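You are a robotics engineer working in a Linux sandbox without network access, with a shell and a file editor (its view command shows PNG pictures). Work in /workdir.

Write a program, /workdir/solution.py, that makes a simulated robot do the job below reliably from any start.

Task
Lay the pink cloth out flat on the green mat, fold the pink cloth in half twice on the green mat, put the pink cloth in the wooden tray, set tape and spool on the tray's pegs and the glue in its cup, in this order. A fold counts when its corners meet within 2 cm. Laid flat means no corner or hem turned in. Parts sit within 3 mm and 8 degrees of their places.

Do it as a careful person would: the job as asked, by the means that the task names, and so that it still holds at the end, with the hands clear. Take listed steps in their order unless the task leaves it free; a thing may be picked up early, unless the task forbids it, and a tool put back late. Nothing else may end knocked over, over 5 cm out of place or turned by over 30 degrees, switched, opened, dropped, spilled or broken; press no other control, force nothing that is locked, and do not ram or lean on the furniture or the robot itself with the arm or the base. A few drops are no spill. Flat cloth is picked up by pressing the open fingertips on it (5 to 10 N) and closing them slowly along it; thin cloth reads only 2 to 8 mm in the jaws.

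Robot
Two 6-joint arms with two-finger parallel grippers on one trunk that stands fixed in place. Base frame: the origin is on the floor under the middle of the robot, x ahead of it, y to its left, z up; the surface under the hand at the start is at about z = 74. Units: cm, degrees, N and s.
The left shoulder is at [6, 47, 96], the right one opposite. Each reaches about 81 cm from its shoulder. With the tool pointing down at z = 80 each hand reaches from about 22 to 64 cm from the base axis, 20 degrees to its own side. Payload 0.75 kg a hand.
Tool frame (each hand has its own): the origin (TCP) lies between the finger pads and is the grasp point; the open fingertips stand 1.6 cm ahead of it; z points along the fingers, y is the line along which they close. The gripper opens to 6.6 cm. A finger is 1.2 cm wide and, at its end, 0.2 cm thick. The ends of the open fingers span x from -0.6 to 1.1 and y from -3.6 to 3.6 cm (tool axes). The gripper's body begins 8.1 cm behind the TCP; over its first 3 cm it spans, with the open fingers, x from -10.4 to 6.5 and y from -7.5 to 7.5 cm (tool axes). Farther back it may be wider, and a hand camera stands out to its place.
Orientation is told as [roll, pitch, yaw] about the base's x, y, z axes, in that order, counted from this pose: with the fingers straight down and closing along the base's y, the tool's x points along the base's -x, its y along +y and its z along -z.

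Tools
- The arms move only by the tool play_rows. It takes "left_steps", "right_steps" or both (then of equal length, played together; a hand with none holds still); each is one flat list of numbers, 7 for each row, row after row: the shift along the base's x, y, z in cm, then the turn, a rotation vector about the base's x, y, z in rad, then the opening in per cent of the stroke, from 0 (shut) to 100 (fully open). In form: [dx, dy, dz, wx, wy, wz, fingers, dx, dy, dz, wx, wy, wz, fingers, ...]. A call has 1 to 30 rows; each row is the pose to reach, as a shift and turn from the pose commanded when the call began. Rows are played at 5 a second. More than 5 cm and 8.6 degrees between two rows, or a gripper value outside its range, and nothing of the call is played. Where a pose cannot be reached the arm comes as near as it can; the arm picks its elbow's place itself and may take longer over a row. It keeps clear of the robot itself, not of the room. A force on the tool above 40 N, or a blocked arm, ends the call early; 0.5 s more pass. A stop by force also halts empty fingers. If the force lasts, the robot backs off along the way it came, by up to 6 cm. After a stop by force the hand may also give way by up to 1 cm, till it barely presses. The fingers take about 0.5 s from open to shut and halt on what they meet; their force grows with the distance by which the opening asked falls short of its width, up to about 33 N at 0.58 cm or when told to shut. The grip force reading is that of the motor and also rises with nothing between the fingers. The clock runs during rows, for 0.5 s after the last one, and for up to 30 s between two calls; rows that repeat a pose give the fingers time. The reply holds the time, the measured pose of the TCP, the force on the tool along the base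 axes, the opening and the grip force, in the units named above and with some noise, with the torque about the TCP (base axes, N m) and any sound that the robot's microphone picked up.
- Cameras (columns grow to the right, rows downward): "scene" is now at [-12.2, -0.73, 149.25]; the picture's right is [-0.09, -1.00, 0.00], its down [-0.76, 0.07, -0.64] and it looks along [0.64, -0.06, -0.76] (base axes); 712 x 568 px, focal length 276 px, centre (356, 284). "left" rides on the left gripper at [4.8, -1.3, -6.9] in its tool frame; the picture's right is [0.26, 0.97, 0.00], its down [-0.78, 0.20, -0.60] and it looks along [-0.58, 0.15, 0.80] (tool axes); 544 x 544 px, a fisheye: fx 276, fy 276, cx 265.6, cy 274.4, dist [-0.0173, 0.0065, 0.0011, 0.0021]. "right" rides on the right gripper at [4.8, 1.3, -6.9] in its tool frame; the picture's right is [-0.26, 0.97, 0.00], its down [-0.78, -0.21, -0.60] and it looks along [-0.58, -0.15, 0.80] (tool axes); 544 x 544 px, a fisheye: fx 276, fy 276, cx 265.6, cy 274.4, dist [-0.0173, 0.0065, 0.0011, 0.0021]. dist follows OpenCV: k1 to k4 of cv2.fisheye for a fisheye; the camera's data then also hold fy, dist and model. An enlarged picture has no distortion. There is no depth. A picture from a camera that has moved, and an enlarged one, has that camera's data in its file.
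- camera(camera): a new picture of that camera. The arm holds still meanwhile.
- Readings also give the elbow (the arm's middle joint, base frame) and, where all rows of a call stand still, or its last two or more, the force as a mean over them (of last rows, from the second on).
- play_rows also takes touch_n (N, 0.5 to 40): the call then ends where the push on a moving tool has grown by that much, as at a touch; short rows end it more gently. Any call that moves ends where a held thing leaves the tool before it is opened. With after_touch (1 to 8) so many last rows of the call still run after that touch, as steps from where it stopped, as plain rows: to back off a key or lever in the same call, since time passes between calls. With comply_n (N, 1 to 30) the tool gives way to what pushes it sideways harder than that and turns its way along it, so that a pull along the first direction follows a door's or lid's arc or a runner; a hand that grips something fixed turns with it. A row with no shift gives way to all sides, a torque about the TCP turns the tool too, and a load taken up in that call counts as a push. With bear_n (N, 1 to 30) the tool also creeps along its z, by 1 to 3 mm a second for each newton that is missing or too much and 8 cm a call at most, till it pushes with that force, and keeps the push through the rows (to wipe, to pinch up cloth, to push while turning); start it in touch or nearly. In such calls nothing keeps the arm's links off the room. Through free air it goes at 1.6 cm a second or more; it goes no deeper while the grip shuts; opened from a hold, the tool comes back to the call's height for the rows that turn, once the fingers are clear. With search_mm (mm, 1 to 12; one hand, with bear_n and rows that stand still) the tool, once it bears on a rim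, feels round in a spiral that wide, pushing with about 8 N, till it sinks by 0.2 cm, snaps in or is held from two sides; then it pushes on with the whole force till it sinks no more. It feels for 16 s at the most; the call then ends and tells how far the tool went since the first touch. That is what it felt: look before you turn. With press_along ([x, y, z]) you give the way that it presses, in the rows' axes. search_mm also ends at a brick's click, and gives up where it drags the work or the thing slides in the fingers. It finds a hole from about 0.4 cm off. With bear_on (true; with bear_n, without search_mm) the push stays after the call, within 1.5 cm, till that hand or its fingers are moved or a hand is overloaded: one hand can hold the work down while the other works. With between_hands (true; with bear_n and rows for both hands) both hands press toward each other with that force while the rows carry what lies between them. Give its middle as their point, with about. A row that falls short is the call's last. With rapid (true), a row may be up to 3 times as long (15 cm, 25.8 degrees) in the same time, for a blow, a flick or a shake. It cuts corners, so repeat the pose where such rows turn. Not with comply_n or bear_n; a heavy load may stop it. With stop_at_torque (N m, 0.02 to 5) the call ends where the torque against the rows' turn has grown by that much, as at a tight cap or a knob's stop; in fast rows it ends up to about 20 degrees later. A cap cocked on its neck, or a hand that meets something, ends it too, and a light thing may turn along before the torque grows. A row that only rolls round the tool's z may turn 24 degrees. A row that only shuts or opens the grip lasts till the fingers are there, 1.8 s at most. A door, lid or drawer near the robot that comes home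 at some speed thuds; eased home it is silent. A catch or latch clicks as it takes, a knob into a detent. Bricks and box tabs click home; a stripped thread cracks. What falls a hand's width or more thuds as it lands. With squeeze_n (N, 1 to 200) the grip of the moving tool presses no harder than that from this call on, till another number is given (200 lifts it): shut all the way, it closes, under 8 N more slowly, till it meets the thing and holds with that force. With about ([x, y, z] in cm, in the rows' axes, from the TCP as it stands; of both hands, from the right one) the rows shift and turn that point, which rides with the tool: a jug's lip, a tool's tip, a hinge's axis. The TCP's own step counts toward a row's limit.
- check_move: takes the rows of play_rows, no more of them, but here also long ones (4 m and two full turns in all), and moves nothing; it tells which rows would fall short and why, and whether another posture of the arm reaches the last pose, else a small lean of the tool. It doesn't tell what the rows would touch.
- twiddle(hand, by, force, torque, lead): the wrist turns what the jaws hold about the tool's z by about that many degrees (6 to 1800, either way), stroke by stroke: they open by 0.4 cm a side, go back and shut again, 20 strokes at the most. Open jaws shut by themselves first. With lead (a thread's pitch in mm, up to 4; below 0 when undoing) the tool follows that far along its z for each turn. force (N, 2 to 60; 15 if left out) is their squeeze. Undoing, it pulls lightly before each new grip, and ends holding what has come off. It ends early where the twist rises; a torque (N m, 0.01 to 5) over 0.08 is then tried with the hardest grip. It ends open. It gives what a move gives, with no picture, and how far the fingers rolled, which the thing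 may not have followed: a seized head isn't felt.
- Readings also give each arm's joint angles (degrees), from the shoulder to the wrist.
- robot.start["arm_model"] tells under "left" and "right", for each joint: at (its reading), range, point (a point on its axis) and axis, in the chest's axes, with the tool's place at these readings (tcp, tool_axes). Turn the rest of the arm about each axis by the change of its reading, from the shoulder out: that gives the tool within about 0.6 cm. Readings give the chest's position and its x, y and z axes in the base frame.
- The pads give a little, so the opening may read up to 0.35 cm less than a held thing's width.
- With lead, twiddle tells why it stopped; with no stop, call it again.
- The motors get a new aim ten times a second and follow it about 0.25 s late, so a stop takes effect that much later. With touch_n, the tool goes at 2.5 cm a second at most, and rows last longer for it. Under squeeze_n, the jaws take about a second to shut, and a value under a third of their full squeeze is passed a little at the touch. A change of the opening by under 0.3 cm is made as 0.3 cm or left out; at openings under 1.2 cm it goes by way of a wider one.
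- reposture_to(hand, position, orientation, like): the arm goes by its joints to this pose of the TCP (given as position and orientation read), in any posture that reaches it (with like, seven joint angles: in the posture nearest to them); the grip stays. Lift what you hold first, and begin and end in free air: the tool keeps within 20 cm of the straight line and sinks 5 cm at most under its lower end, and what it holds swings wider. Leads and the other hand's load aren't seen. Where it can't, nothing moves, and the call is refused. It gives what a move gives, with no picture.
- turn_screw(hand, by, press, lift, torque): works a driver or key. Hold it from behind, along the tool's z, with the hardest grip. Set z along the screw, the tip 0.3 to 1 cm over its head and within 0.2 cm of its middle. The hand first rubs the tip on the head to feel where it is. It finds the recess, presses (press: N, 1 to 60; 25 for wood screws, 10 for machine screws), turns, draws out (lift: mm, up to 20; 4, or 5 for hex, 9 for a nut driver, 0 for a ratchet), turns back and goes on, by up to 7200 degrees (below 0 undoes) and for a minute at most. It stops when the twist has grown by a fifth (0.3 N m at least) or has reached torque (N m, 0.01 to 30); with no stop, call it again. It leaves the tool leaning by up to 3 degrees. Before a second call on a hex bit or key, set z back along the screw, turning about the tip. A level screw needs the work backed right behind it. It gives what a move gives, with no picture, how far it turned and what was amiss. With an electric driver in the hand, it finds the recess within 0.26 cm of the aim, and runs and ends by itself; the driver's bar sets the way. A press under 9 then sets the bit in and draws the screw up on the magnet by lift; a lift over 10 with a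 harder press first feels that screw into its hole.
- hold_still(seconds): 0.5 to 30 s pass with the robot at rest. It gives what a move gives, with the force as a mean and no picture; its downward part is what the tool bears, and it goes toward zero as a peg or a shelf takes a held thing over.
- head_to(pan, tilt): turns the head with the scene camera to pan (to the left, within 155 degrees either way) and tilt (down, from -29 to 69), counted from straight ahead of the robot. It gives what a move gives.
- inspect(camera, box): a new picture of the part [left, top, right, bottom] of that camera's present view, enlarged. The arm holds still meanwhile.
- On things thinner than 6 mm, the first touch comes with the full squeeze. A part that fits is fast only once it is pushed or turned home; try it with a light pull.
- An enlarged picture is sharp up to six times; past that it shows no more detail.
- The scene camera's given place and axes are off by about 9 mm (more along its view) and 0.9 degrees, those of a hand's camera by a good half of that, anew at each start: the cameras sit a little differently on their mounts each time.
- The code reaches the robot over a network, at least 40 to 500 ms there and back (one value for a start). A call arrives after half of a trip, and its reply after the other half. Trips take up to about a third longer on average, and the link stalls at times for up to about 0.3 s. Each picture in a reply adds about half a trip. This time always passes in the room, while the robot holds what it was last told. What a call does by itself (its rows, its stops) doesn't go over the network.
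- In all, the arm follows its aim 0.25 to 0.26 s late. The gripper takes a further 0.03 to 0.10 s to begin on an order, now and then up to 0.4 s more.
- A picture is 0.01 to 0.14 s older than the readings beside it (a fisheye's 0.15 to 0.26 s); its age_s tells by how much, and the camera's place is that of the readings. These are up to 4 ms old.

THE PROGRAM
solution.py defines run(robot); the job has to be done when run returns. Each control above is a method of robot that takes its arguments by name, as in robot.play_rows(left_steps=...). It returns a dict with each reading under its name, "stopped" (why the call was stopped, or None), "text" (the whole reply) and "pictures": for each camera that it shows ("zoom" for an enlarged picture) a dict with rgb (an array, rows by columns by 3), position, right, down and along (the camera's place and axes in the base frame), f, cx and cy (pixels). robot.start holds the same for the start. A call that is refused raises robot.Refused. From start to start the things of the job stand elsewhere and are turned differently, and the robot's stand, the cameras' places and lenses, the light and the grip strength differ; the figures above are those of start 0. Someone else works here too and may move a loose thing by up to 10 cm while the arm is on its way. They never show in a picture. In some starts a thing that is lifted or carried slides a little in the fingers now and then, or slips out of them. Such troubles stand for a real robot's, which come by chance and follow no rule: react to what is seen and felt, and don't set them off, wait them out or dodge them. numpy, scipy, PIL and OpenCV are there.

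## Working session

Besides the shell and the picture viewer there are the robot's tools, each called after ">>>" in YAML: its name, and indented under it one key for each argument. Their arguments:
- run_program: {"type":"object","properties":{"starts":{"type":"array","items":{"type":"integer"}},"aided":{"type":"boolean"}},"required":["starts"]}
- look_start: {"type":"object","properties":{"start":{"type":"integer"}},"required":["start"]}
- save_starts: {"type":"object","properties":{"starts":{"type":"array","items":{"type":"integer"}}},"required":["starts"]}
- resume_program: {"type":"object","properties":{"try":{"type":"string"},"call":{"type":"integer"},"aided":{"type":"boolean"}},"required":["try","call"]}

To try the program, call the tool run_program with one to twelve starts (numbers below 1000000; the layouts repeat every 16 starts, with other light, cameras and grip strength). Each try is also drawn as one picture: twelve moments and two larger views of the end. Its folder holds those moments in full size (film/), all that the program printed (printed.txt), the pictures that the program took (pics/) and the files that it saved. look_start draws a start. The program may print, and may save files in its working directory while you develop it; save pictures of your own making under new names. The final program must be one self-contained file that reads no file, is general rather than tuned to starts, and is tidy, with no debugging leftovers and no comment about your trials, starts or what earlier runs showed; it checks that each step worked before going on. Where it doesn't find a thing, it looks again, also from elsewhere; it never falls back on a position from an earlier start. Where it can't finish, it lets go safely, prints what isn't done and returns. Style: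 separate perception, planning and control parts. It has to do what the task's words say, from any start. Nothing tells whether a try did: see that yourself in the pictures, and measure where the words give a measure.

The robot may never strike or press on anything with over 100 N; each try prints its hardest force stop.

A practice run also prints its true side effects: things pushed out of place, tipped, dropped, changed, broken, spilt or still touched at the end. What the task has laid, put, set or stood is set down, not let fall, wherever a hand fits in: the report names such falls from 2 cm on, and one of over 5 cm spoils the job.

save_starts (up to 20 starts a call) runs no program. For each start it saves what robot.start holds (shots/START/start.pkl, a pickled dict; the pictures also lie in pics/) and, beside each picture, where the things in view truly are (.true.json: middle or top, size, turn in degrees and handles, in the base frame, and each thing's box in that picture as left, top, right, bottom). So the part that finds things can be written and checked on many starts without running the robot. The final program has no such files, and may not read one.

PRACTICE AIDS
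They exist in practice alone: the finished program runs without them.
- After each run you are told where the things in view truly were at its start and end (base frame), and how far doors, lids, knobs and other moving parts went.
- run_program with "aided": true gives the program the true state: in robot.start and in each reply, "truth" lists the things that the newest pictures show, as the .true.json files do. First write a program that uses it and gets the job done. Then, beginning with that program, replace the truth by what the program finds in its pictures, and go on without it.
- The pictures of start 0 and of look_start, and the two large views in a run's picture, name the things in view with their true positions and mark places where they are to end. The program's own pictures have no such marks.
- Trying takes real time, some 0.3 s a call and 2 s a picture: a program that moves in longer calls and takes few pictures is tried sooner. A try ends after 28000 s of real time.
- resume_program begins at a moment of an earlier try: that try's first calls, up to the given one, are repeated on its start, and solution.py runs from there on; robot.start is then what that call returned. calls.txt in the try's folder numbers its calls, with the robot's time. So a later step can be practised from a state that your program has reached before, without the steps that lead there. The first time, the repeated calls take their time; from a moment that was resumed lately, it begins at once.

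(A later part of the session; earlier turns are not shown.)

>>> run_program:
  starts: [0,1,2,3,4,5,6,7,9,12,14,15]
  aided: true

```text
start 0: the program ran to its end; ended at 875 s after 361 calls; force stops 0; side effects: none; picture: runs/141_start0/film.png
truly, at the start (base frame, cm): pink cloth middle [48.3, 33.6, 76.1], its own corners [[37.5, 38.9, 75.9], [41.9, 29.7, 75.0], [42.6, 21.3, 76.7], [56.2, 37.4, 74.1]], 23% lying open; green mat top [49.0, -10.0, 74.2], turned -90.0 degrees; wooden tray top [56.0, -47.0, 74.5], turned -90.0 degrees; narrow green tape roll middle [29.1, -37.7, 74.8], turned 178.0 degrees; copper wire spool middle [29.8, -47.5, 76.0], turned -67.0 degrees; small white glue bottle middle [42.5, -64.5, 78.7], turned -23.0 degrees; wooden tray middle [51.5, -47.0, 75.7], turned -90.0 degrees
truly, at the end (base frame, cm): pink cloth middle [48.1, -6.6, 74.7], its own corners [[56.4, 2.3, 74.5], [55.0, 1.9, 75.9], [60.9, -7.1, 74.7], [59.8, -6.6, 74.5]], 31% lying open; green mat top [49.0, -10.0, 74.2], turned -90.0 degrees; wooden tray top [56.0, -47.3, 74.5], turned -91.0 degrees; narrow green tape roll middle [38.8, -38.8, 75.3], turned 178.0 degrees; copper wire spool middle [38.7, -46.9, 76.5], turned -73.0 degrees; small white glue bottle middle [38.5, -54.9, 79.2], turned -26.0 degrees; wooden tray middle [51.5, -47.2, 75.7], turned -91.0 degrees

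start 1: the program ran to its end; ended at 861 s after 382 calls; force stops 0; side effects: none; picture: runs/141_start1/film.png
truly, at the start (base frame, cm): pink cloth middle [45.9, 35.7, 76.7], its own corners [[35.0, 41.4, 74.1], [40.2, 32.4, 77.1], [40.0, 25.0, 74.1], [53.9, 41.6, 74.1]], 23% lying open; green mat top [44.0, -5.0, 74.2], turned -90.0 degrees; wooden tray top [51.0, -42.0, 74.5], turned -90.0 degrees; narrow green tape roll middle [24.0, -33.5, 74.8], turned -177.0 degrees; copper wire spool middle [24.8, -43.6, 76.0], turned -179.0 degrees; small white glue bottle middle [25.1, -55.1, 78.7], turned 149.0 degrees; wooden tray middle [46.5, -42.0, 75.7], turned -90.0 degrees
truly, at the end (base frame, cm): pink cloth middle [44.6, -3.2, 74.6], its own corners [[53.9, 3.1, 75.8], [54.2, 2.8, 74.3], [54.5, 3.8, 74.6], [52.9, 1.5, 74.8]], 26% lying open; green mat top [44.0, -5.0, 74.2], turned -90.0 degrees; wooden tray top [51.2, -42.3, 74.5], turned -90.0 degrees; narrow green tape roll middle [33.8, -34.3, 75.3], turned -174.0 degrees; copper wire spool middle [33.8, -42.4, 76.5], turned -174.0 degrees; small white glue bottle middle [33.9, -50.4, 79.2], turned 151.0 degrees; wooden tray middle [46.7, -42.3, 75.7], turned -90.0 degrees

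start 2: the program ran to its end; ended at 813 s after 351 calls; force stops 0; side effects: none; picture: runs/141_start2/film.png
truly, at the start (base frame, cm): pink cloth middle [48.4, 31.3, 76.6], its own corners [[42.0, 41.1, 74.6], [41.3, 31.9, 75.2], [39.2, 21.7, 75.8], [56.8, 34.5, 74.1]], 26% lying open; green mat top [49.0, -10.0, 74.2], turned -90.0 degrees; wooden tray top [56.0, -47.0, 74.5], turned -90.0 degrees; narrow green tape roll middle [30.1, -37.9, 74.8], turned 178.0 degrees; copper wire spool middle [27.9, -45.9, 76.0], turned -173.0 degrees; small white glue bottle middle [29.2, -61.4, 78.7], turned -124.0 degrees; wooden tray middle [51.5, -47.0, 75.7], turned -90.0 degrees
truly, at the end (base frame, cm): pink cloth middle [59.5, -1.7, 75.2], its own corners [[57.3, -16.5, 74.5], [55.9, 11.2, 75.1], [57.3, -5.7, 74.6], [43.7, -8.8, 74.6]], 31% lying open; green mat top [49.0, -10.0, 74.2], turned -90.0 degrees; wooden tray top [56.0, -47.1, 74.5], turned -90.0 degrees; narrow green tape roll middle [38.7, -38.9, 75.3], turned 149.0 degrees; copper wire spool middle [38.6, -47.0, 76.5], turned -172.0 degrees; small white glue bottle middle [38.6, -55.1, 79.2], turned -121.0 degrees; wooden tray middle [51.5, -47.1, 75.7], turned -90.0 degrees

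start 3: the program ran to its end; ended at 870 s after 340 calls; force stops 0; side effects: none; picture: runs/141_start3/film.png
truly, at the start (base frame, cm): pink cloth middle [55.5, 30.5, 76.4], its own corners [[46.3, 37.8, 74.1], [49.5, 27.9, 76.2], [46.9, 21.9, 74.4], [62.0, 33.1, 77.7]], 19% lying open; green mat top [49.0, -10.0, 74.2], turned -90.0 degrees; wooden tray top [56.0, -47.0, 74.5], turned -90.0 degrees; narrow green tape roll middle [28.9, -39.4, 74.8], turned -175.0 degrees; copper wire spool middle [28.7, -46.6, 76.0], turned 172.0 degrees; small white glue bottle middle [39.8, -63.7, 78.7], turned 152.0 degrees; wooden tray middle [51.5, -47.0, 75.7], turned -90.0 degrees
truly, at the end (base frame, cm): pink cloth middle [49.4, -7.6, 74.5], its own corners [[31.7, 9.6, 74.3], [64.1, 6.5, 74.3], [67.8, -23.3, 74.5], [35.3, -23.4, 77.4]], 89% lying open; green mat top [49.0, -10.0, 74.2], turned -90.0 degrees; wooden tray top [54.8, -47.2, 74.5], turned -90.0 degrees; narrow green tape roll middle [37.5, -39.0, 75.3], turned 137.0 degrees; copper wire spool middle [37.4, -47.2, 76.5], turned 171.0 degrees; small white glue bottle middle [37.4, -55.2, 79.2], turned 153.0 degrees; wooden tray middle [50.3, -47.2, 75.7], turned -90.0 degrees

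start 4: the program ran to its end; ended at 918 s after 358 calls; force stops 0; side effects: none; picture: runs/141_start4/film.png
truly, at the start (base frame, cm): pink cloth middle [44.1, 36.0, 76.5], its own corners [[38.2, 45.6, 74.2], [38.7, 35.5, 74.1], [34.3, 26.9, 74.1], [50.5, 38.9, 74.0]], 27% lying open; green mat top [44.0, -5.0, 74.2], turned -90.0 degrees; wooden tray top [51.0, -42.0, 74.5], turned -90.0 degrees; narrow green tape roll middle [25.0, -32.5, 74.8], turned -180.0 degrees; copper wire spool middle [23.3, -39.9, 76.0], turned 179.0 degrees; small white glue bottle middle [24.5, -50.5, 78.7], turned 43.0 degrees; wooden tray middle [46.5, -42.0, 75.7], turned -90.0 degrees
truly, at the end (base frame, cm): pink cloth middle [52.1, -1.2, 75.0], its own corners [[44.4, 17.8, 74.3], [59.9, 7.6, 76.9], [68.3, -6.1, 74.3], [36.8, -12.7, 75.0]], 57% lying open; green mat top [44.0, -5.0, 74.2], turned -90.0 degrees; wooden tray top [51.0, -42.0, 74.5], turned -90.0 degrees; narrow green tape roll middle [25.0, -32.5, 74.8], turned -180.0 degrees; copper wire spool middle [23.3, -39.9, 76.0], turned 179.0 degrees; small white glue bottle middle [24.5, -50.5, 78.7], turned 43.0 degrees; wooden tray middle [46.5, -42.0, 75.7], turned -90.0 degrees

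start 5: the program ran to its end; ended at 868 s after 353 calls; force stops 0; side effects: none; picture: runs/141_start5/film.png
truly, at the start (base frame, cm): pink cloth middle [38.0, 35.4, 76.5], its own corners [[31.1, 45.6, 74.8], [32.3, 35.2, 76.5], [29.1, 24.3, 75.2], [49.7, 37.7, 74.1]], 27% lying open; green mat top [44.0, -5.0, 74.2], turned -90.0 degrees; wooden tray top [51.0, -42.0, 74.5], turned -90.0 degrees; narrow green tape roll middle [24.4, -36.3, 74.8], turned 173.0 degrees; copper wire spool middle [24.1, -59.1, 76.0], turned -120.0 degrees; small white glue bottle middle [24.8, -43.7, 78.7], turned 142.0 degrees; wooden tray middle [46.5, -42.0, 75.7], turned -90.0 degrees
truly, at the end (base frame, cm): pink cloth middle [50.1, -0.9, 74.7], its own corners [[66.0, -15.8, 74.3], [34.1, -17.9, 74.5], [33.7, 16.4, 74.3], [66.3, 8.7, 74.4]], 84% lying open; green mat top [44.0, -5.0, 74.2], turned -90.0 degrees; wooden tray top [50.9, -41.8, 74.5], turned -91.0 degrees; narrow green tape roll middle [33.8, -33.4, 75.3], turned 142.0 degrees; copper wire spool middle [33.6, -41.5, 76.5], turned -120.0 degrees; small white glue bottle middle [33.6, -49.5, 79.2], turned 142.0 degrees; wooden tray middle [46.4, -41.8, 75.7], turned -91.0 degrees

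start 6: the program ran to its end; ended at 734 s after 330 calls; force stops 0; side effects: none; picture: runs/141_start6/film.png
truly, at the start (base frame, cm): pink cloth middle [49.2, 29.6, 76.6], its own corners [[41.3, 37.7, 74.5], [43.7, 28.7, 74.2], [40.0, 22.9, 76.0], [56.9, 32.6, 74.1]], 23% lying open; green mat top [49.0, -10.0, 74.2], turned -90.0 degrees; wooden tray top [56.0, -47.0, 74.5], turned -90.0 degrees; narrow green tape roll middle [30.2, -39.7, 74.8], turned -180.0 degrees; copper wire spool middle [30.4, -46.4, 76.0], turned 176.0 degrees; small white glue bottle middle [28.7, -62.5, 78.7], turned 161.0 degrees; wooden tray middle [51.5, -47.0, 75.7], turned -90.0 degrees
truly, at the end (base frame, cm): pink cloth middle [56.7, -47.3, 74.9], its own corners [[48.8, -38.9, 75.0], [49.2, -38.3, 75.1], [48.8, -39.4, 75.6], [49.8, -38.2, 75.1]], 25% lying open; green mat top [49.0, -10.0, 74.2], turned -90.0 degrees; wooden tray top [55.9, -47.2, 74.5], turned -90.0 degrees; narrow green tape roll middle [38.7, -38.8, 75.3], turned -134.0 degrees; copper wire spool middle [38.6, -47.1, 76.5], turned 177.0 degrees; small white glue bottle middle [38.5, -55.0, 79.2], turned 162.0 degrees; wooden tray middle [51.4, -47.2, 75.7], turned -90.0 degrees

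start 7: the program ran to its end; ended at 843 s after 380 calls; force stops 0; side effects: none; picture: runs/141_start7/film.png
truly, at the start (base frame, cm): pink cloth middle [47.5, 32.1, 76.5], its own corners [[36.7, 33.5, 74.3], [43.6, 27.7, 74.1], [43.6, 23.8, 74.6], [50.9, 37.3, 74.1]], 20% lying open; green mat top [49.0, -10.0, 74.2], turned -90.0 degrees; wooden tray top [56.0, -47.0, 74.5], turned -90.0 degrees; narrow green tape roll middle [29.9, -39.7, 74.8], turned -175.0 degrees; copper wire spool middle [30.6, -46.9, 76.0], turned 172.0 degrees; small white glue bottle middle [30.0, -54.9, 78.7], turned -167.0 degrees; wooden tray middle [51.5, -47.0, 75.7], turned -90.0 degrees
truly, at the end (base frame, cm): pink cloth middle [47.9, -5.6, 74.5], its own corners [[61.9, 8.9, 76.0], [34.8, 13.4, 75.7], [28.7, -20.4, 74.3], [62.3, -23.5, 74.3]], 89% lying open; green mat top [49.0, -10.0, 74.2], turned -90.0 degrees; wooden tray top [55.9, -47.2, 74.5], turned -90.0 degrees; narrow green tape roll middle [38.6, -39.0, 75.3], turned -134.0 degrees; copper wire spool middle [38.6, -47.2, 76.5], turned 134.0 degrees; small white glue bottle middle [38.6, -55.1, 79.2], turned -166.0 degrees; wooden tray middle [51.4, -47.2, 75.7], turned -90.0 degrees

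start 9: the program ran to its end; ended at 714 s after 322 calls; force stops 0; side effects: none; picture: runs/141_start9/film.png
truly, at the start (base frame, cm): pink cloth middle [45.2, 39.9, 76.3], its own corners [[34.0, 44.1, 74.2], [43.3, 36.9, 74.1], [43.8, 32.3, 77.2], [51.1, 48.9, 74.1]], 26% lying open; green mat top [44.0, -5.0, 74.2], turned -90.0 degrees; wooden tray top [51.0, -42.0, 74.5], turned -90.0 degrees; narrow green tape roll middle [24.6, -33.8, 74.8], turned -164.0 degrees; copper wire spool middle [24.6, -42.4, 76.0], turned 148.0 degrees; small white glue bottle middle [23.8, -52.7, 78.7], turned -32.0 degrees; wooden tray middle [46.5, -42.0, 75.7], turned -90.0 degrees
truly, at the end (base frame, cm): pink cloth middle [51.7, -41.3, 75.1], its own corners [[43.1, -32.2, 74.7], [44.0, -34.1, 75.5], [43.9, -34.5, 75.3], [44.5, -33.4, 75.6]], 24% lying open; green mat top [44.0, -5.0, 74.2], turned -90.0 degrees; wooden tray top [51.0, -42.3, 74.5], turned -91.0 degrees; narrow green tape roll middle [33.8, -33.8, 75.3], turned -165.0 degrees; copper wire spool middle [33.6, -41.9, 76.5], turned 147.0 degrees; small white glue bottle middle [33.6, -49.9, 79.2], turned -32.0 degrees; wooden tray middle [46.5, -42.2, 75.7], turned -91.0 degrees

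start 12: the program ran to its end; ended at 886 s after 385 calls; force stops 0; side effects: none; picture: runs/141_start12/film.png
truly, at the start (base frame, cm): pink cloth middle [42.6, 32.0, 76.5], its own corners [[31.5, 36.3, 75.1], [39.2, 29.0, 74.1], [38.2, 22.7, 77.0], [45.8, 38.4, 78.7]], 23% lying open; green mat top [49.0, -10.0, 74.2], turned -90.0 degrees; wooden tray top [56.0, -47.0, 74.5], turned -90.0 degrees; narrow green tape roll middle [29.6, -39.4, 74.8], turned 173.0 degrees; copper wire spool middle [27.9, -46.4, 76.0], turned -172.0 degrees; small white glue bottle middle [28.0, -57.4, 78.7], turned 175.0 degrees; wooden tray middle [51.5, -47.0, 75.7], turned -90.0 degrees
truly, at the end (base frame, cm): pink cloth middle [55.7, -0.3, 74.6], its own corners [[57.9, -24.6, 75.3], [46.5, -1.9, 74.4], [63.0, 23.9, 75.0], [36.0, 1.8, 74.8]], 64% lying open; green mat top [49.0, -10.0, 74.2], turned -90.0 degrees; wooden tray top [55.5, -47.1, 74.5], turned -90.0 degrees; narrow green tape roll middle [38.2, -38.9, 75.3], turned 144.0 degrees; copper wire spool middle [38.1, -47.1, 76.5], turned -172.0 degrees; small white glue bottle middle [38.1, -55.1, 79.2], turned 176.0 degrees; wooden tray middle [51.0, -47.1, 75.7], turned -90.0 degrees

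start 14: the program ran to its end; ended at 1025 s after 431 calls; force stops 1, the hardest at 40 N; side effects: none; picture: runs/141_start14/film.png
truly, at the start (base frame, cm): pink cloth middle [46.5, 30.4, 76.5], its own corners [[34.7, 35.0, 74.9], [42.2, 26.0, 74.1], [43.6, 16.8, 74.1], [52.6, 37.8, 74.1]], 27% lying open; green mat top [49.0, -10.0, 74.2], turned -90.0 degrees; wooden tray top [56.0, -47.0, 74.5], turned -90.0 degrees; narrow green tape roll middle [29.3, -39.3, 74.8], turned 167.0 degrees; copper wire spool middle [29.3, -46.8, 76.0], turned -179.0 degrees; small white glue bottle middle [29.6, -58.2, 78.7], turned -163.0 degrees; wooden tray middle [51.5, -47.0, 75.7], turned -90.0 degrees
truly, at the end (base frame, cm): pink cloth middle [44.7, -2.0, 74.5], its own corners [[61.2, 6.9, 75.1], [62.4, 6.2, 75.1], [28.2, 6.4, 74.6], [28.3, 5.6, 75.6]], 50% lying open; green mat top [49.0, -10.0, 74.2], turned -90.0 degrees; wooden tray top [56.0, -47.2, 74.5], turned -90.0 degrees; narrow green tape roll middle [29.3, -39.3, 74.8], turned 167.0 degrees; copper wire spool middle [29.3, -46.8, 76.0], turned -179.0 degrees; small white glue bottle middle [29.6, -58.2, 78.7], turned -163.0 degrees; wooden tray middle [51.5, -47.2, 75.7], turned -90.0 degrees

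start 15: the program ran to its end; ended at 867 s after 327 calls; force stops 0; side effects: none; picture: runs/141_start15/film.png
truly, at the start (base frame, cm): pink cloth middle [37.5, 35.7, 76.3], its own corners [[27.5, 41.8, 74.1], [32.5, 32.8, 74.1], [30.8, 29.3, 74.3], [44.0, 41.3, 74.1]], 23% lying open; green mat top [44.0, -5.0, 74.2], turned -90.0 degrees; wooden tray top [51.0, -42.0, 74.5], turned -90.0 degrees; narrow green tape roll middle [24.9, -32.8, 74.8], turned 179.0 degrees; copper wire spool middle [25.3, -39.8, 76.0], turned -165.0 degrees; small white glue bottle middle [25.2, -52.0, 78.7], turned 154.0 degrees; wooden tray middle [46.5, -42.0, 75.7], turned -90.0 degrees
truly, at the end (base frame, cm): pink cloth middle [48.0, -2.4, 74.4], its own corners [[64.8, 15.1, 74.3], [32.1, 14.3, 76.3], [30.9, -20.2, 74.4], [65.7, -18.8, 74.3]], 95% lying open; green mat top [44.0, -5.0, 74.2], turned -90.0 degrees; wooden tray top [50.2, -42.0, 74.5], turned -91.0 degrees; narrow green tape roll middle [33.0, -33.6, 75.3], turned 149.0 degrees; copper wire spool middle [32.8, -41.8, 76.5], turned -166.0 degrees; small white glue bottle middle [32.7, -49.7, 79.2], turned 157.0 degrees; wooden tray middle [45.7, -41.9, 75.7], turned -91.0 degrees
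```

```bash
cd /workdir; python3 dev/brief.py runs/141_start* | cut -c1-520
```

```text
== runs/141_start0 001:0.26 
  [21 30s] HEAP Lb+ trail 002:0.40 Rb+ find_end 003:0.45 Rb+ 004:0.31 Rb+ 005:0.53 006:0.55 
  [85 222s] END LbRb+ 007:0.93 FLAT=2.11F(29.5) 
  [110 294s] END LbRb+ 008:0.99 FLAT=2.03F(31.9) 
  [134 358s] END <STOP r8 (left hand): changed by as much as w> LbRb+ 009:0.96 FLAT=1.98F(29.4) 
  [159 425s] END LbRb+ 010:0.99 FLAT=1.65F(31.7) 
  [183 493s] END LbRb+ 011:1.00 FLAT=0.50T(33.5) 012:1.00 
  [208 556s] fold_once LbRb+ flip 014:0.58 018:0.50 F1=0.40(1.8) rot 019:0.50 F1=0.70(1.7) LbRb-[0.19,0.0] <folding: a corner is not in the hand> 020:0.49 F1=0.75(1.7) LbRb+ 022:0.39 flip 023:0.26 027:0.29 F2=6.86(10.8) <starting over with the cloth: the cloth does> 028:0.29 <gave up cloth SystemError('time')> 
  [300 752s] PARTS insT <STOP r6 (right hand): changed by as much as > insT <STOP r6 (right hand): changed by as much as > <STOP r3 (right hand): it sank and bears agai> insT end 874s
== runs/141_start1 001:0.29 
  [21 25s] HEAP Lb+ trail 002:0.35 Rb+ find_end 003:0.51 Rb+ 004:0.36 Rb+ 005:0.31 Rb+ 006:0.50 007:0.51 
  [105 262s] HEAP Lb+ trail 008:0.35 009:0.39 Lb+ trail 010:0.28 Rb-[0.14,0.0] 011:0.30 Rb+ find_end 012:0.32 Rb+ 013:0.81 014:0.83 FLAT=6.55F(17.8) 
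  [186 482s] END LbRb+ 015:0.88 FLAT=3.73F(29.7) 
  [211 542s] END LbRb+ 016:0.99 FLAT=0.54T(34.5) 017:0.99 
  [236 603s] fold_once LbRb+ flip 019:0.49 023:0.48 F1=0.55(2.2) rot 024:0.50 F1=0.41(1.9) LbRb+ 026:0.40 flip 027:0.22 031:0.25 F2=1.12(2.8) <starting over with the cloth: the cloth does> 032:0.25 <gave up cloth SystemError('time')> 
  [310 740s] PARTS insT <STOP r4 (right hand): the held thing left th> <setting: r4 (right hand): the held thing lef> <STOP r4 (right hand): changed by as much as > <STOP r3 (right hand): it sank and bears agai> insT <STOP r5 (right hand): changed by as much as > <STOP r3 (right hand): it sank and bears agai> insT end 861s
== runs/141_start12 001:0.26 
  [21 27s] HEAP Lb+ trail 002:0.38 Rb-[0.19,0.0] 003:0.37 Rb+ find_end 004:0.49 Rb+ 005:0.65 006:0.68 FLAT=8.50F(19.0) 
  [84 199s] END LbRb-[0.15,0.0] <spreading: a corner is not in the hand> 007:0.66 FLAT=7.03F(17.9) 
  [102 238s] END LbRb-[0.15,0.0] <spreading: a corner is not in the hand> 008:0.62 FLAT=7.63F(16.5) 
  [120 277s] END LbRb+ 009:0.79 FLAT=5.67F(24.1) 
  [145 348s] END LbRb+ 010:0.84 FLAT=3.51F(22.3) 
  [170 416s] HEAP Lb-[0.0,1.43] 011:0.85 Rb+ trail 012:0.34 Lb+ find_end 013:0.51 014:0.52 
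  [218 537s] END LbRb-[0.0,0.0] <spreading: a corner is not in the hand> 015:0.53 
  [236 576s] END LbRb-[0.15,0.0] <spreading: a corner is not in the hand> 016:0.54 
  [254 615s] END LbRb-[0.15,0.0] <spreading: a corner is not in the hand> 017:0.53 
  [272 655s] HEAP Lb-[0.0,1.4] 018:0.57 Lb+ trail 019:0.33 <STOP r6 (right hand): changed by as much as > Rb+ find_end 020:0.66 021:0.68 FLAT=19.65F(0.0) <gave up cloth SystemError('time')> 
  [321 783s] PARTS <STOP r6 (right hand): changed by as much as > insT insT <STOP r5 (right hand): changed by as much as > <STOP r3 (right hand): it sank and bears agai> insT end 885s
== runs/141_start14 001:0.31 
  [21 29s] HEAP Lb-[0.0,6.55] 002:0.32 Lb+ trail 003:0.40 Rb+ find_end 004:0.53 005:0.55 
  [68 156s] END LpRp+ 006:0.74 FLAT=8.87F(13.8) 
  [80 195s] END LbRb-[0.0,0.18] <spreading: a corner is not in the hand> 007:0.72 FLAT=9.39F(14.1) 
  [98 234s] END LbRb+ 008:0.93 FLAT=2.89F(29.4) 
  [123 306s] END LbRb-[0.16,0.0] <spreading: a corner is not in the hand> 009:0.92 FLAT=2.13F(32.2) 
  [141 345s] END LbRb-[0.0,0.0] <spreading: a corner is not in the hand> 010:0.92 FLAT=3.09F(30.4) 
  [159 386s] END LbRb+ 011:0.89 FLAT=2.76F(27.7) 
  [182 450s] END LbRb+ 012:0.87 FLAT=2.72F(28.7) 
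  [207 513s] END LbRb+ 013:1.00 FLAT=0.65T(34.2) 014:1.00 
  [232 573s] fold_once LbRb-[0.16,0.0] <folding: a corner is not in the hand> 015:0.95 <starting over with the cloth: the cloth does> 016:0.95 FLAT=2.05F(33.4) 
  [252 620s] END LbRb+ 017:0.87 FLAT=4.70F(27.2) 
  [277 686s] END LbRb+ 018:1.00 FLAT=0.64T(34.1) 019:1.00 
  [302 746s] fold_once LbRb+ flip 021:0.51 025:0.51 F1=0.39(1.6) rot 026:0.50 F1=0.68(1.6) LbRb+ 028:0.41 <folding: a layer is not in the hand> 029:0.50 F1=0.38(1.3) rot 030:0.50 F1=0.34(1.2) <STOP r3 (left hand): passed its limit at 40 > <folding: r3 (left hand): passed its limit at> 031:0.47 F1=0.90(1.4) LbRb+ 033:0.40 <folding: a layer is not in the hand> 034:0.47 F1=0.69(1.4) rot 035:0.48 F1=0.55(1.1) LbRb-[0.22,0.0] <folding: a corner is not in the hand> <starting over with the cloth: the cloth coul> 036:0.49 
== runs/141_start15 001:0.25 
  [21 31s] HEAP Lb+ trail 002:0.35 Rb+ find_end 003:0.40 Lb+ 004:0.29 Rb-[0.14,0.0] 005:0.31 <spreading: the hand found no hold> 006:0.32 
  [85 216s] HEAP Lb+ trail 007:0.34 Rb+ find_end 008:0.29 <spreading: the hand found no hold> 009:0.30 
  [118 310s] HEAP Lb-[0.0,6.23] 010:0.30 Rb+ trail 011:0.27 012:0.30 Rb+ trail 013:0.33 Lb+ find_end 014:0.34 Lb+ 015:0.57 Rb+ 016:0.39 Lb+ 017:0.80 018:0.81 FLAT=7.51F(21.7) 
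  [234 652s] END LpRp+ 019:0.73 FLAT=7.01F(15.2) 
  [245 686s] END LbRb+ 020:0.95 FLAT=1.68F(32.8) <gave up cloth SystemError('time')> 
  [271 754s] PARTS insT insT <STOP r6 (right hand): changed by as much as > insT end 866s
== runs/141_start2 001:0.32 
  [21 28s] HEAP Lb+ trail 002:0.32 Rb+ find_end 003:0.51 Lb+ 004:0.72 005:0.73 FLAT=11.82F(0.0) 
  [69 159s] END LbRb+ 006:0.82 FLAT=5.59F(26.9) 
  [96 248s] END <STOP r8 (left hand): changed by as much as w> LbRb+ 007:0.98 FLAT=0.61T(34.1) 008:0.98 
  [122 315s] fold_once LbRb+ flip 010:0.54 014:0.50 F1=0.47(1.9) rot 015:0.50 F1=0.40(1.7) LbRb+ 017:0.42 flip 018:0.24 022:0.24 F2=2.06(1.9) <starting over with the cloth: the cloth does> 023:0.24 
  [195 455s] HEAP Lb+ trail 024:0.31 Rb+ find_end 025:0.38 Lb+ 026:0.42 Rb+ 027:0.58 Lb+ 028:0.43 029:0.48 
  [275 670s] END LpRp+ 030:0.32 <gave up cloth SystemError('time')> 
  [288 712s] PARTS insT insT <STOP r5 (right hand): changed by as much as > <STOP r3 (right hand): it sank and bears agai> insT end 813s
== runs/141_start3 001:0.24 
  [21 30s] HEAP Lb-[0.0,6.56] 002:0.23 Lb+ trail 003:0.28 Rb+ find_end 004:0.46 Rb+ 005:0.59 006:0.61 FLAT=17.79F(0.0) 
  [86 224s] END LpRp-[0.0,0.24] <spreading: a corner is not in the hand> 007:0.62 FLAT=18.24F(0.0) 
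  [94 250s] HEAP Lb-[0.0,6.18] 008:0.62 Lb+ trail 009:0.24 010:0.26 Lb+ trail 011:0.22 012:0.25 Rb+ trail 013:0.34 Lb+ find_end 014:0.38 Rb-[0.2,0.0] 015:0.40 Rb-[0.2,0.0] 016:0.40 Rb-[0.2,0.0] 017:0.40 <spreading: the hand found no hold> 018:0.40 
  [218 590s] HEAP Rb+ trail 019:0.34 Lb+ find_end 020:0.63 021:0.66 FLAT=14.76F(17.0) 
  [250 685s] END LbRb+ 022:0.91 FLAT=1.80F(30.0) <gave up cloth SystemError('time')> 
  [275 755s] PARTS <STOP r6 (right hand): changed by as much as > <STOP r3 (right hand): it sank and bears agai> insT <STOP r5 (right hand): changed by as much as > <STOP r3 (right hand): it sank and bears agai> insT insT end 869s
== runs/141_start4 001:0.30 
  [21 24s] HEAP Lb+ trail 002:0.39 Rb+ find_end 003:0.50 Lb+ 004:0.71 Rb+ 005:0.51 Rb-[0.18,0.0] 006:0.49 Rp-[0.18,0.0] 007:0.50 Rb+ 008:0.62 009:0.63 FLAT=7.43F(17.5) 
  [122 308s] END <SHORT left [40.09 -6.99 74.91] [40.3  -5.41 > <SHORT right [63.15 -5.05 75.07] [61.72 -5.62> LpRp-[0.0,0.0] <spreading: a corner is not in the hand> 010:0.63 FLAT=7.42F(17.5) 
  [130 327s] END <STOP r19 (left hand): the arm was blocked (a> <spreading: r19 (left hand): the arm was bloc> 011:0.63 FLAT=7.44F(17.5) 
  [134 337s] END <SHORT left [40.19 -6.97 74.91] [39.44 -5.57 > <SHORT right [63.14 -4.87 75.07] [62.3  -5.97> LpRp-[0.0,0.0] <spreading: a corner is not in the hand> 012:0.63 FLAT=7.42F(17.5) 
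  [142 355s] END <SHORT left [40.1  -7.02 74.91] [39.73 -5.56 > <SHORT right [63.15 -5.05 75.07] [62.24 -5.76> LpRp-[0.0,0.0] <spreading: a corner is not in the hand> 013:0.63 FLAT=7.44F(17.5) 
  [150 373s] HEAP Rb-[6.16,0.0] 014:0.58 Lb+ trail 015:0.30 Rb+ trail 016:0.33 Lb+ trail 017:0.32 Rb-[0.22,0.0] 018:0.31 Rb-[0.22,0.0] 019:0.30 Rb-[0.22,0.0] 020:0.30 <spreading: the hand found no hold> 021:0.32 
  [255 644s] HEAP Rb-[6.16,0.0] 022:0.33 Rb+ trail 023:0.26 Lb+ find_end 024:0.28 Lp+ 025:0.28 Lb-[0.0,0.18] 026:0.29 Lb+ 027:0.43 Lb+ <spreading: the hands hold the cloth too clos> 028:0.57 <gave up cloth SystemError('time')> end 918s
== runs/141_start5 001:0.31 
  [21 29s] HEAP Lb+ trail 002:0.44 <spreading: the cloth has slipped out> 003:0.45 
  [39 78s] HEAP Rb+ trail 004:0.35 Lb-[0.0,0.16] 005:0.34 Lb+ find_end 006:0.50 Lb+ 007:0.35 Lb+ 008:0.35 Lb+ 009:0.54 010:0.56 
  [133 343s] HEAP Lb+ trail 011:0.41 Rb+ find_end 012:0.49 Rb+ 013:0.71 014:0.74 FLAT=5.63F(21.4) 
  [181 480s] END LbRb-[0.19,0.0] <spreading: a corner is not in the hand> 015:0.74 FLAT=6.69F(21.0) 
  [199 520s] END LbRb+ 016:0.85 FLAT=3.60F(27.1) 
  [224 585s] END LbRb+ 017:0.88 FLAT=3.28F(27.5) 
  [249 651s] END LbRb-[0.19,0.0] <spreading: a corner is not in the hand> 018:0.87 FLAT=3.63F(27.2) 
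  [267 692s] END LbRb+ 019:0.83 FLAT=4.69F(24.5) <gave up cloth SystemError('time')> 
  [293 757s] PARTS insT <STOP r5 (right hand): changed by as much as > <STOP r3 (right hand): it sank and bears agai> insT <STOP r6 (right hand): changed by as much as > <STOP r3 (right hand): it sank and bears agai> insT end 867s
== runs/141_start6 001:0.28 
  [21 29s] HEAP Lb+ trail 002:0.40 Rb-[0.23,0.0] 003:0.39 Rb+ find_end 004:0.47 Lb+ 005:0.80 006:0.82 FLAT=5.55F(21.5) 
  [84 210s] END LbRb+ 007:0.90 FLAT=2.98F(28.6) 
  [108 273s] END <STOP r9 (left hand): changed by as much as w> LbRb-[0.0,0.16] <spreading: a corner is not in the hand> 008:0.88 FLAT=2.85F(30.2) 
  [127 316s] END LbRb+ 009:0.82 FLAT=4.84F(21.4) 
  [152 380s] END LbRb+ 010:0.99 FLAT=0.61T(33.0) 011:0.99 
  [177 441s] fold_once LbRb+ flip 013:0.48 017:0.49 F1=0.87(1.9) rot 018:0.49 F1=0.50(2.0) LbRb+ 020:0.40 flip 021:0.23 025:0.25 F2=0.63(1.3) 026:0.25 027:[[52.2, <STOWED False gap 1.3 [[-0.5, 0.2, 0.5], [0.3> 
  [251 580s] take_packet Rp+ draw_in 028:0.16 029:0.25 030:0.25 <STOWED True gap 1.6 [[-0.4, -0.7, 0.4], [0.6> 
  [269 617s] PARTS insT insT <STOP r5 (right hand): changed by as much as > insT end 734s
== runs/141_start7 001:0.22 
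  [21 28s] HEAP Lb+ trail 002:0.33 Rb+ find_end 003:0.44 Lb+ 004:0.92 005:0.98 FLAT=0.72T(34.6) 
  [70 170s] END LbRb+ 006:0.98 FLAT=0.53T(33.6) 007:0.98 
  [95 234s] fold_once LbRb+ flip 009:0.53 013:0.49 F1=0.56(1.5) rot 014:0.50 F1=0.68(1.6) LbRb+ 016:0.41 flip 017:0.24 021:0.24 F2=0.61(2.2) 022:0.24 023:[[52.5, <STOWED False gap 2.2 [[-0.1, -0.2, 0.5], [0.> 
  [169 372s] take_packet Rp+ draw_in 024:0.17 025:0.26 026:0.25 <STOWED False gap 2.7 [[-1.0, -0.8, -0.2], [1> 
  [186 413s] take_packet <stowing: the packet's corner is not free> 027:0.18 028:0.26 029:0.25 <STOWED False gap 2.7 [[-1.0, -0.8, -0.2], [1> 
  [191 417s] take_packet <stowing: the packet's corner is not free> 030:0.18 031:0.26 032:0.25 <STOWED False gap 2.7 [[-1.0, -0.8, -0.2], [1> 
  [196 420s] take_packet <stowing: the packet's corner is not free> 033:0.17 034:0.26 035:0.25 <STOWED False gap 2.7 [[-1.0, -0.8, -0.2], [1> 
  [201 423s] take_packet <stowing: the packet's corner is not free> 036:0.18 037:0.26 fetch Rp+ <starting over with the cloth: the cloth does> 038:0.18 
  [215 453s] HEAP Rb+ trail 039:0.31 Lb+ find_end 040:0.29 Rb+ 041:0.70 042:0.74 FLAT=6.08F(18.7) 
  [263 590s] END LbRb+ 043:0.83 FLAT=4.28F(23.3) 
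  [288 660s] END LbRb+ 044:0.88 FLAT=4.33F(27.5) <gave up cloth SystemError('time')> 
  [315 733s] PARTS <STOP r6 (right hand): changed by as much as > <STOP r3 (right hand): it sank and bears agai> insT <STOP r5 (right hand): changed by as much as > <STOP r3 (right hand): it sank and bears agai> insT <STOP r6 (right hand): changed by as much as > <STOP r3 (right hand): it sank and bears agai> insT end 842s
== runs/141_start9 001:0.30 
  [21 27s] HEAP Lb+ trail 002:0.28 Rb-[0.28,0.0] 003:0.28 Rb+ find_end <spreading: the cloth has slipped out> 004:0.32 
  [65 150s] HEAP Rb+ trail 005:0.40 <STOP r9 (left hand): changed by as much as w> Lb+ find_end 006:0.62 Lb-[0.0,0.15] 007:0.64 Lp+ 008:0.69 009:0.72 FLAT=10.02F(11.3) 
  [122 301s] END LbRb+ 010:0.99 FLAT=0.78T(33.5) 
  [146 366s] END LbRb+ 011:0.98 FLAT=0.62T(34.6) 012:0.99 
  [171 428s] fold_once LbRb+ flip 014:0.55 018:0.50 F1=0.52(2.5) rot 019:0.50 F1=0.63(2.4) LbRb+ 021:0.40 flip 022:0.24 026:0.23 F2=0.85(1.8) 027:0.23 028:[[55.1, <STOWED False gap 1.8 [[0.8, -0.3, 0.1], [-0.> 
  [245 563s] take_packet Rp+ draw_in 029:0.20 030:0.25 031:0.25 <STOWED True gap 2.5 [[0.6, 0.2, 0.3], [0.0, > 
  [263 600s] PARTS insT <STOP r5 (right hand): changed by as much as > insT <STOP r6 (right hand): changed by as much as > <STOP r3 (right hand): it sank and bears agai> insT end 714s
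```

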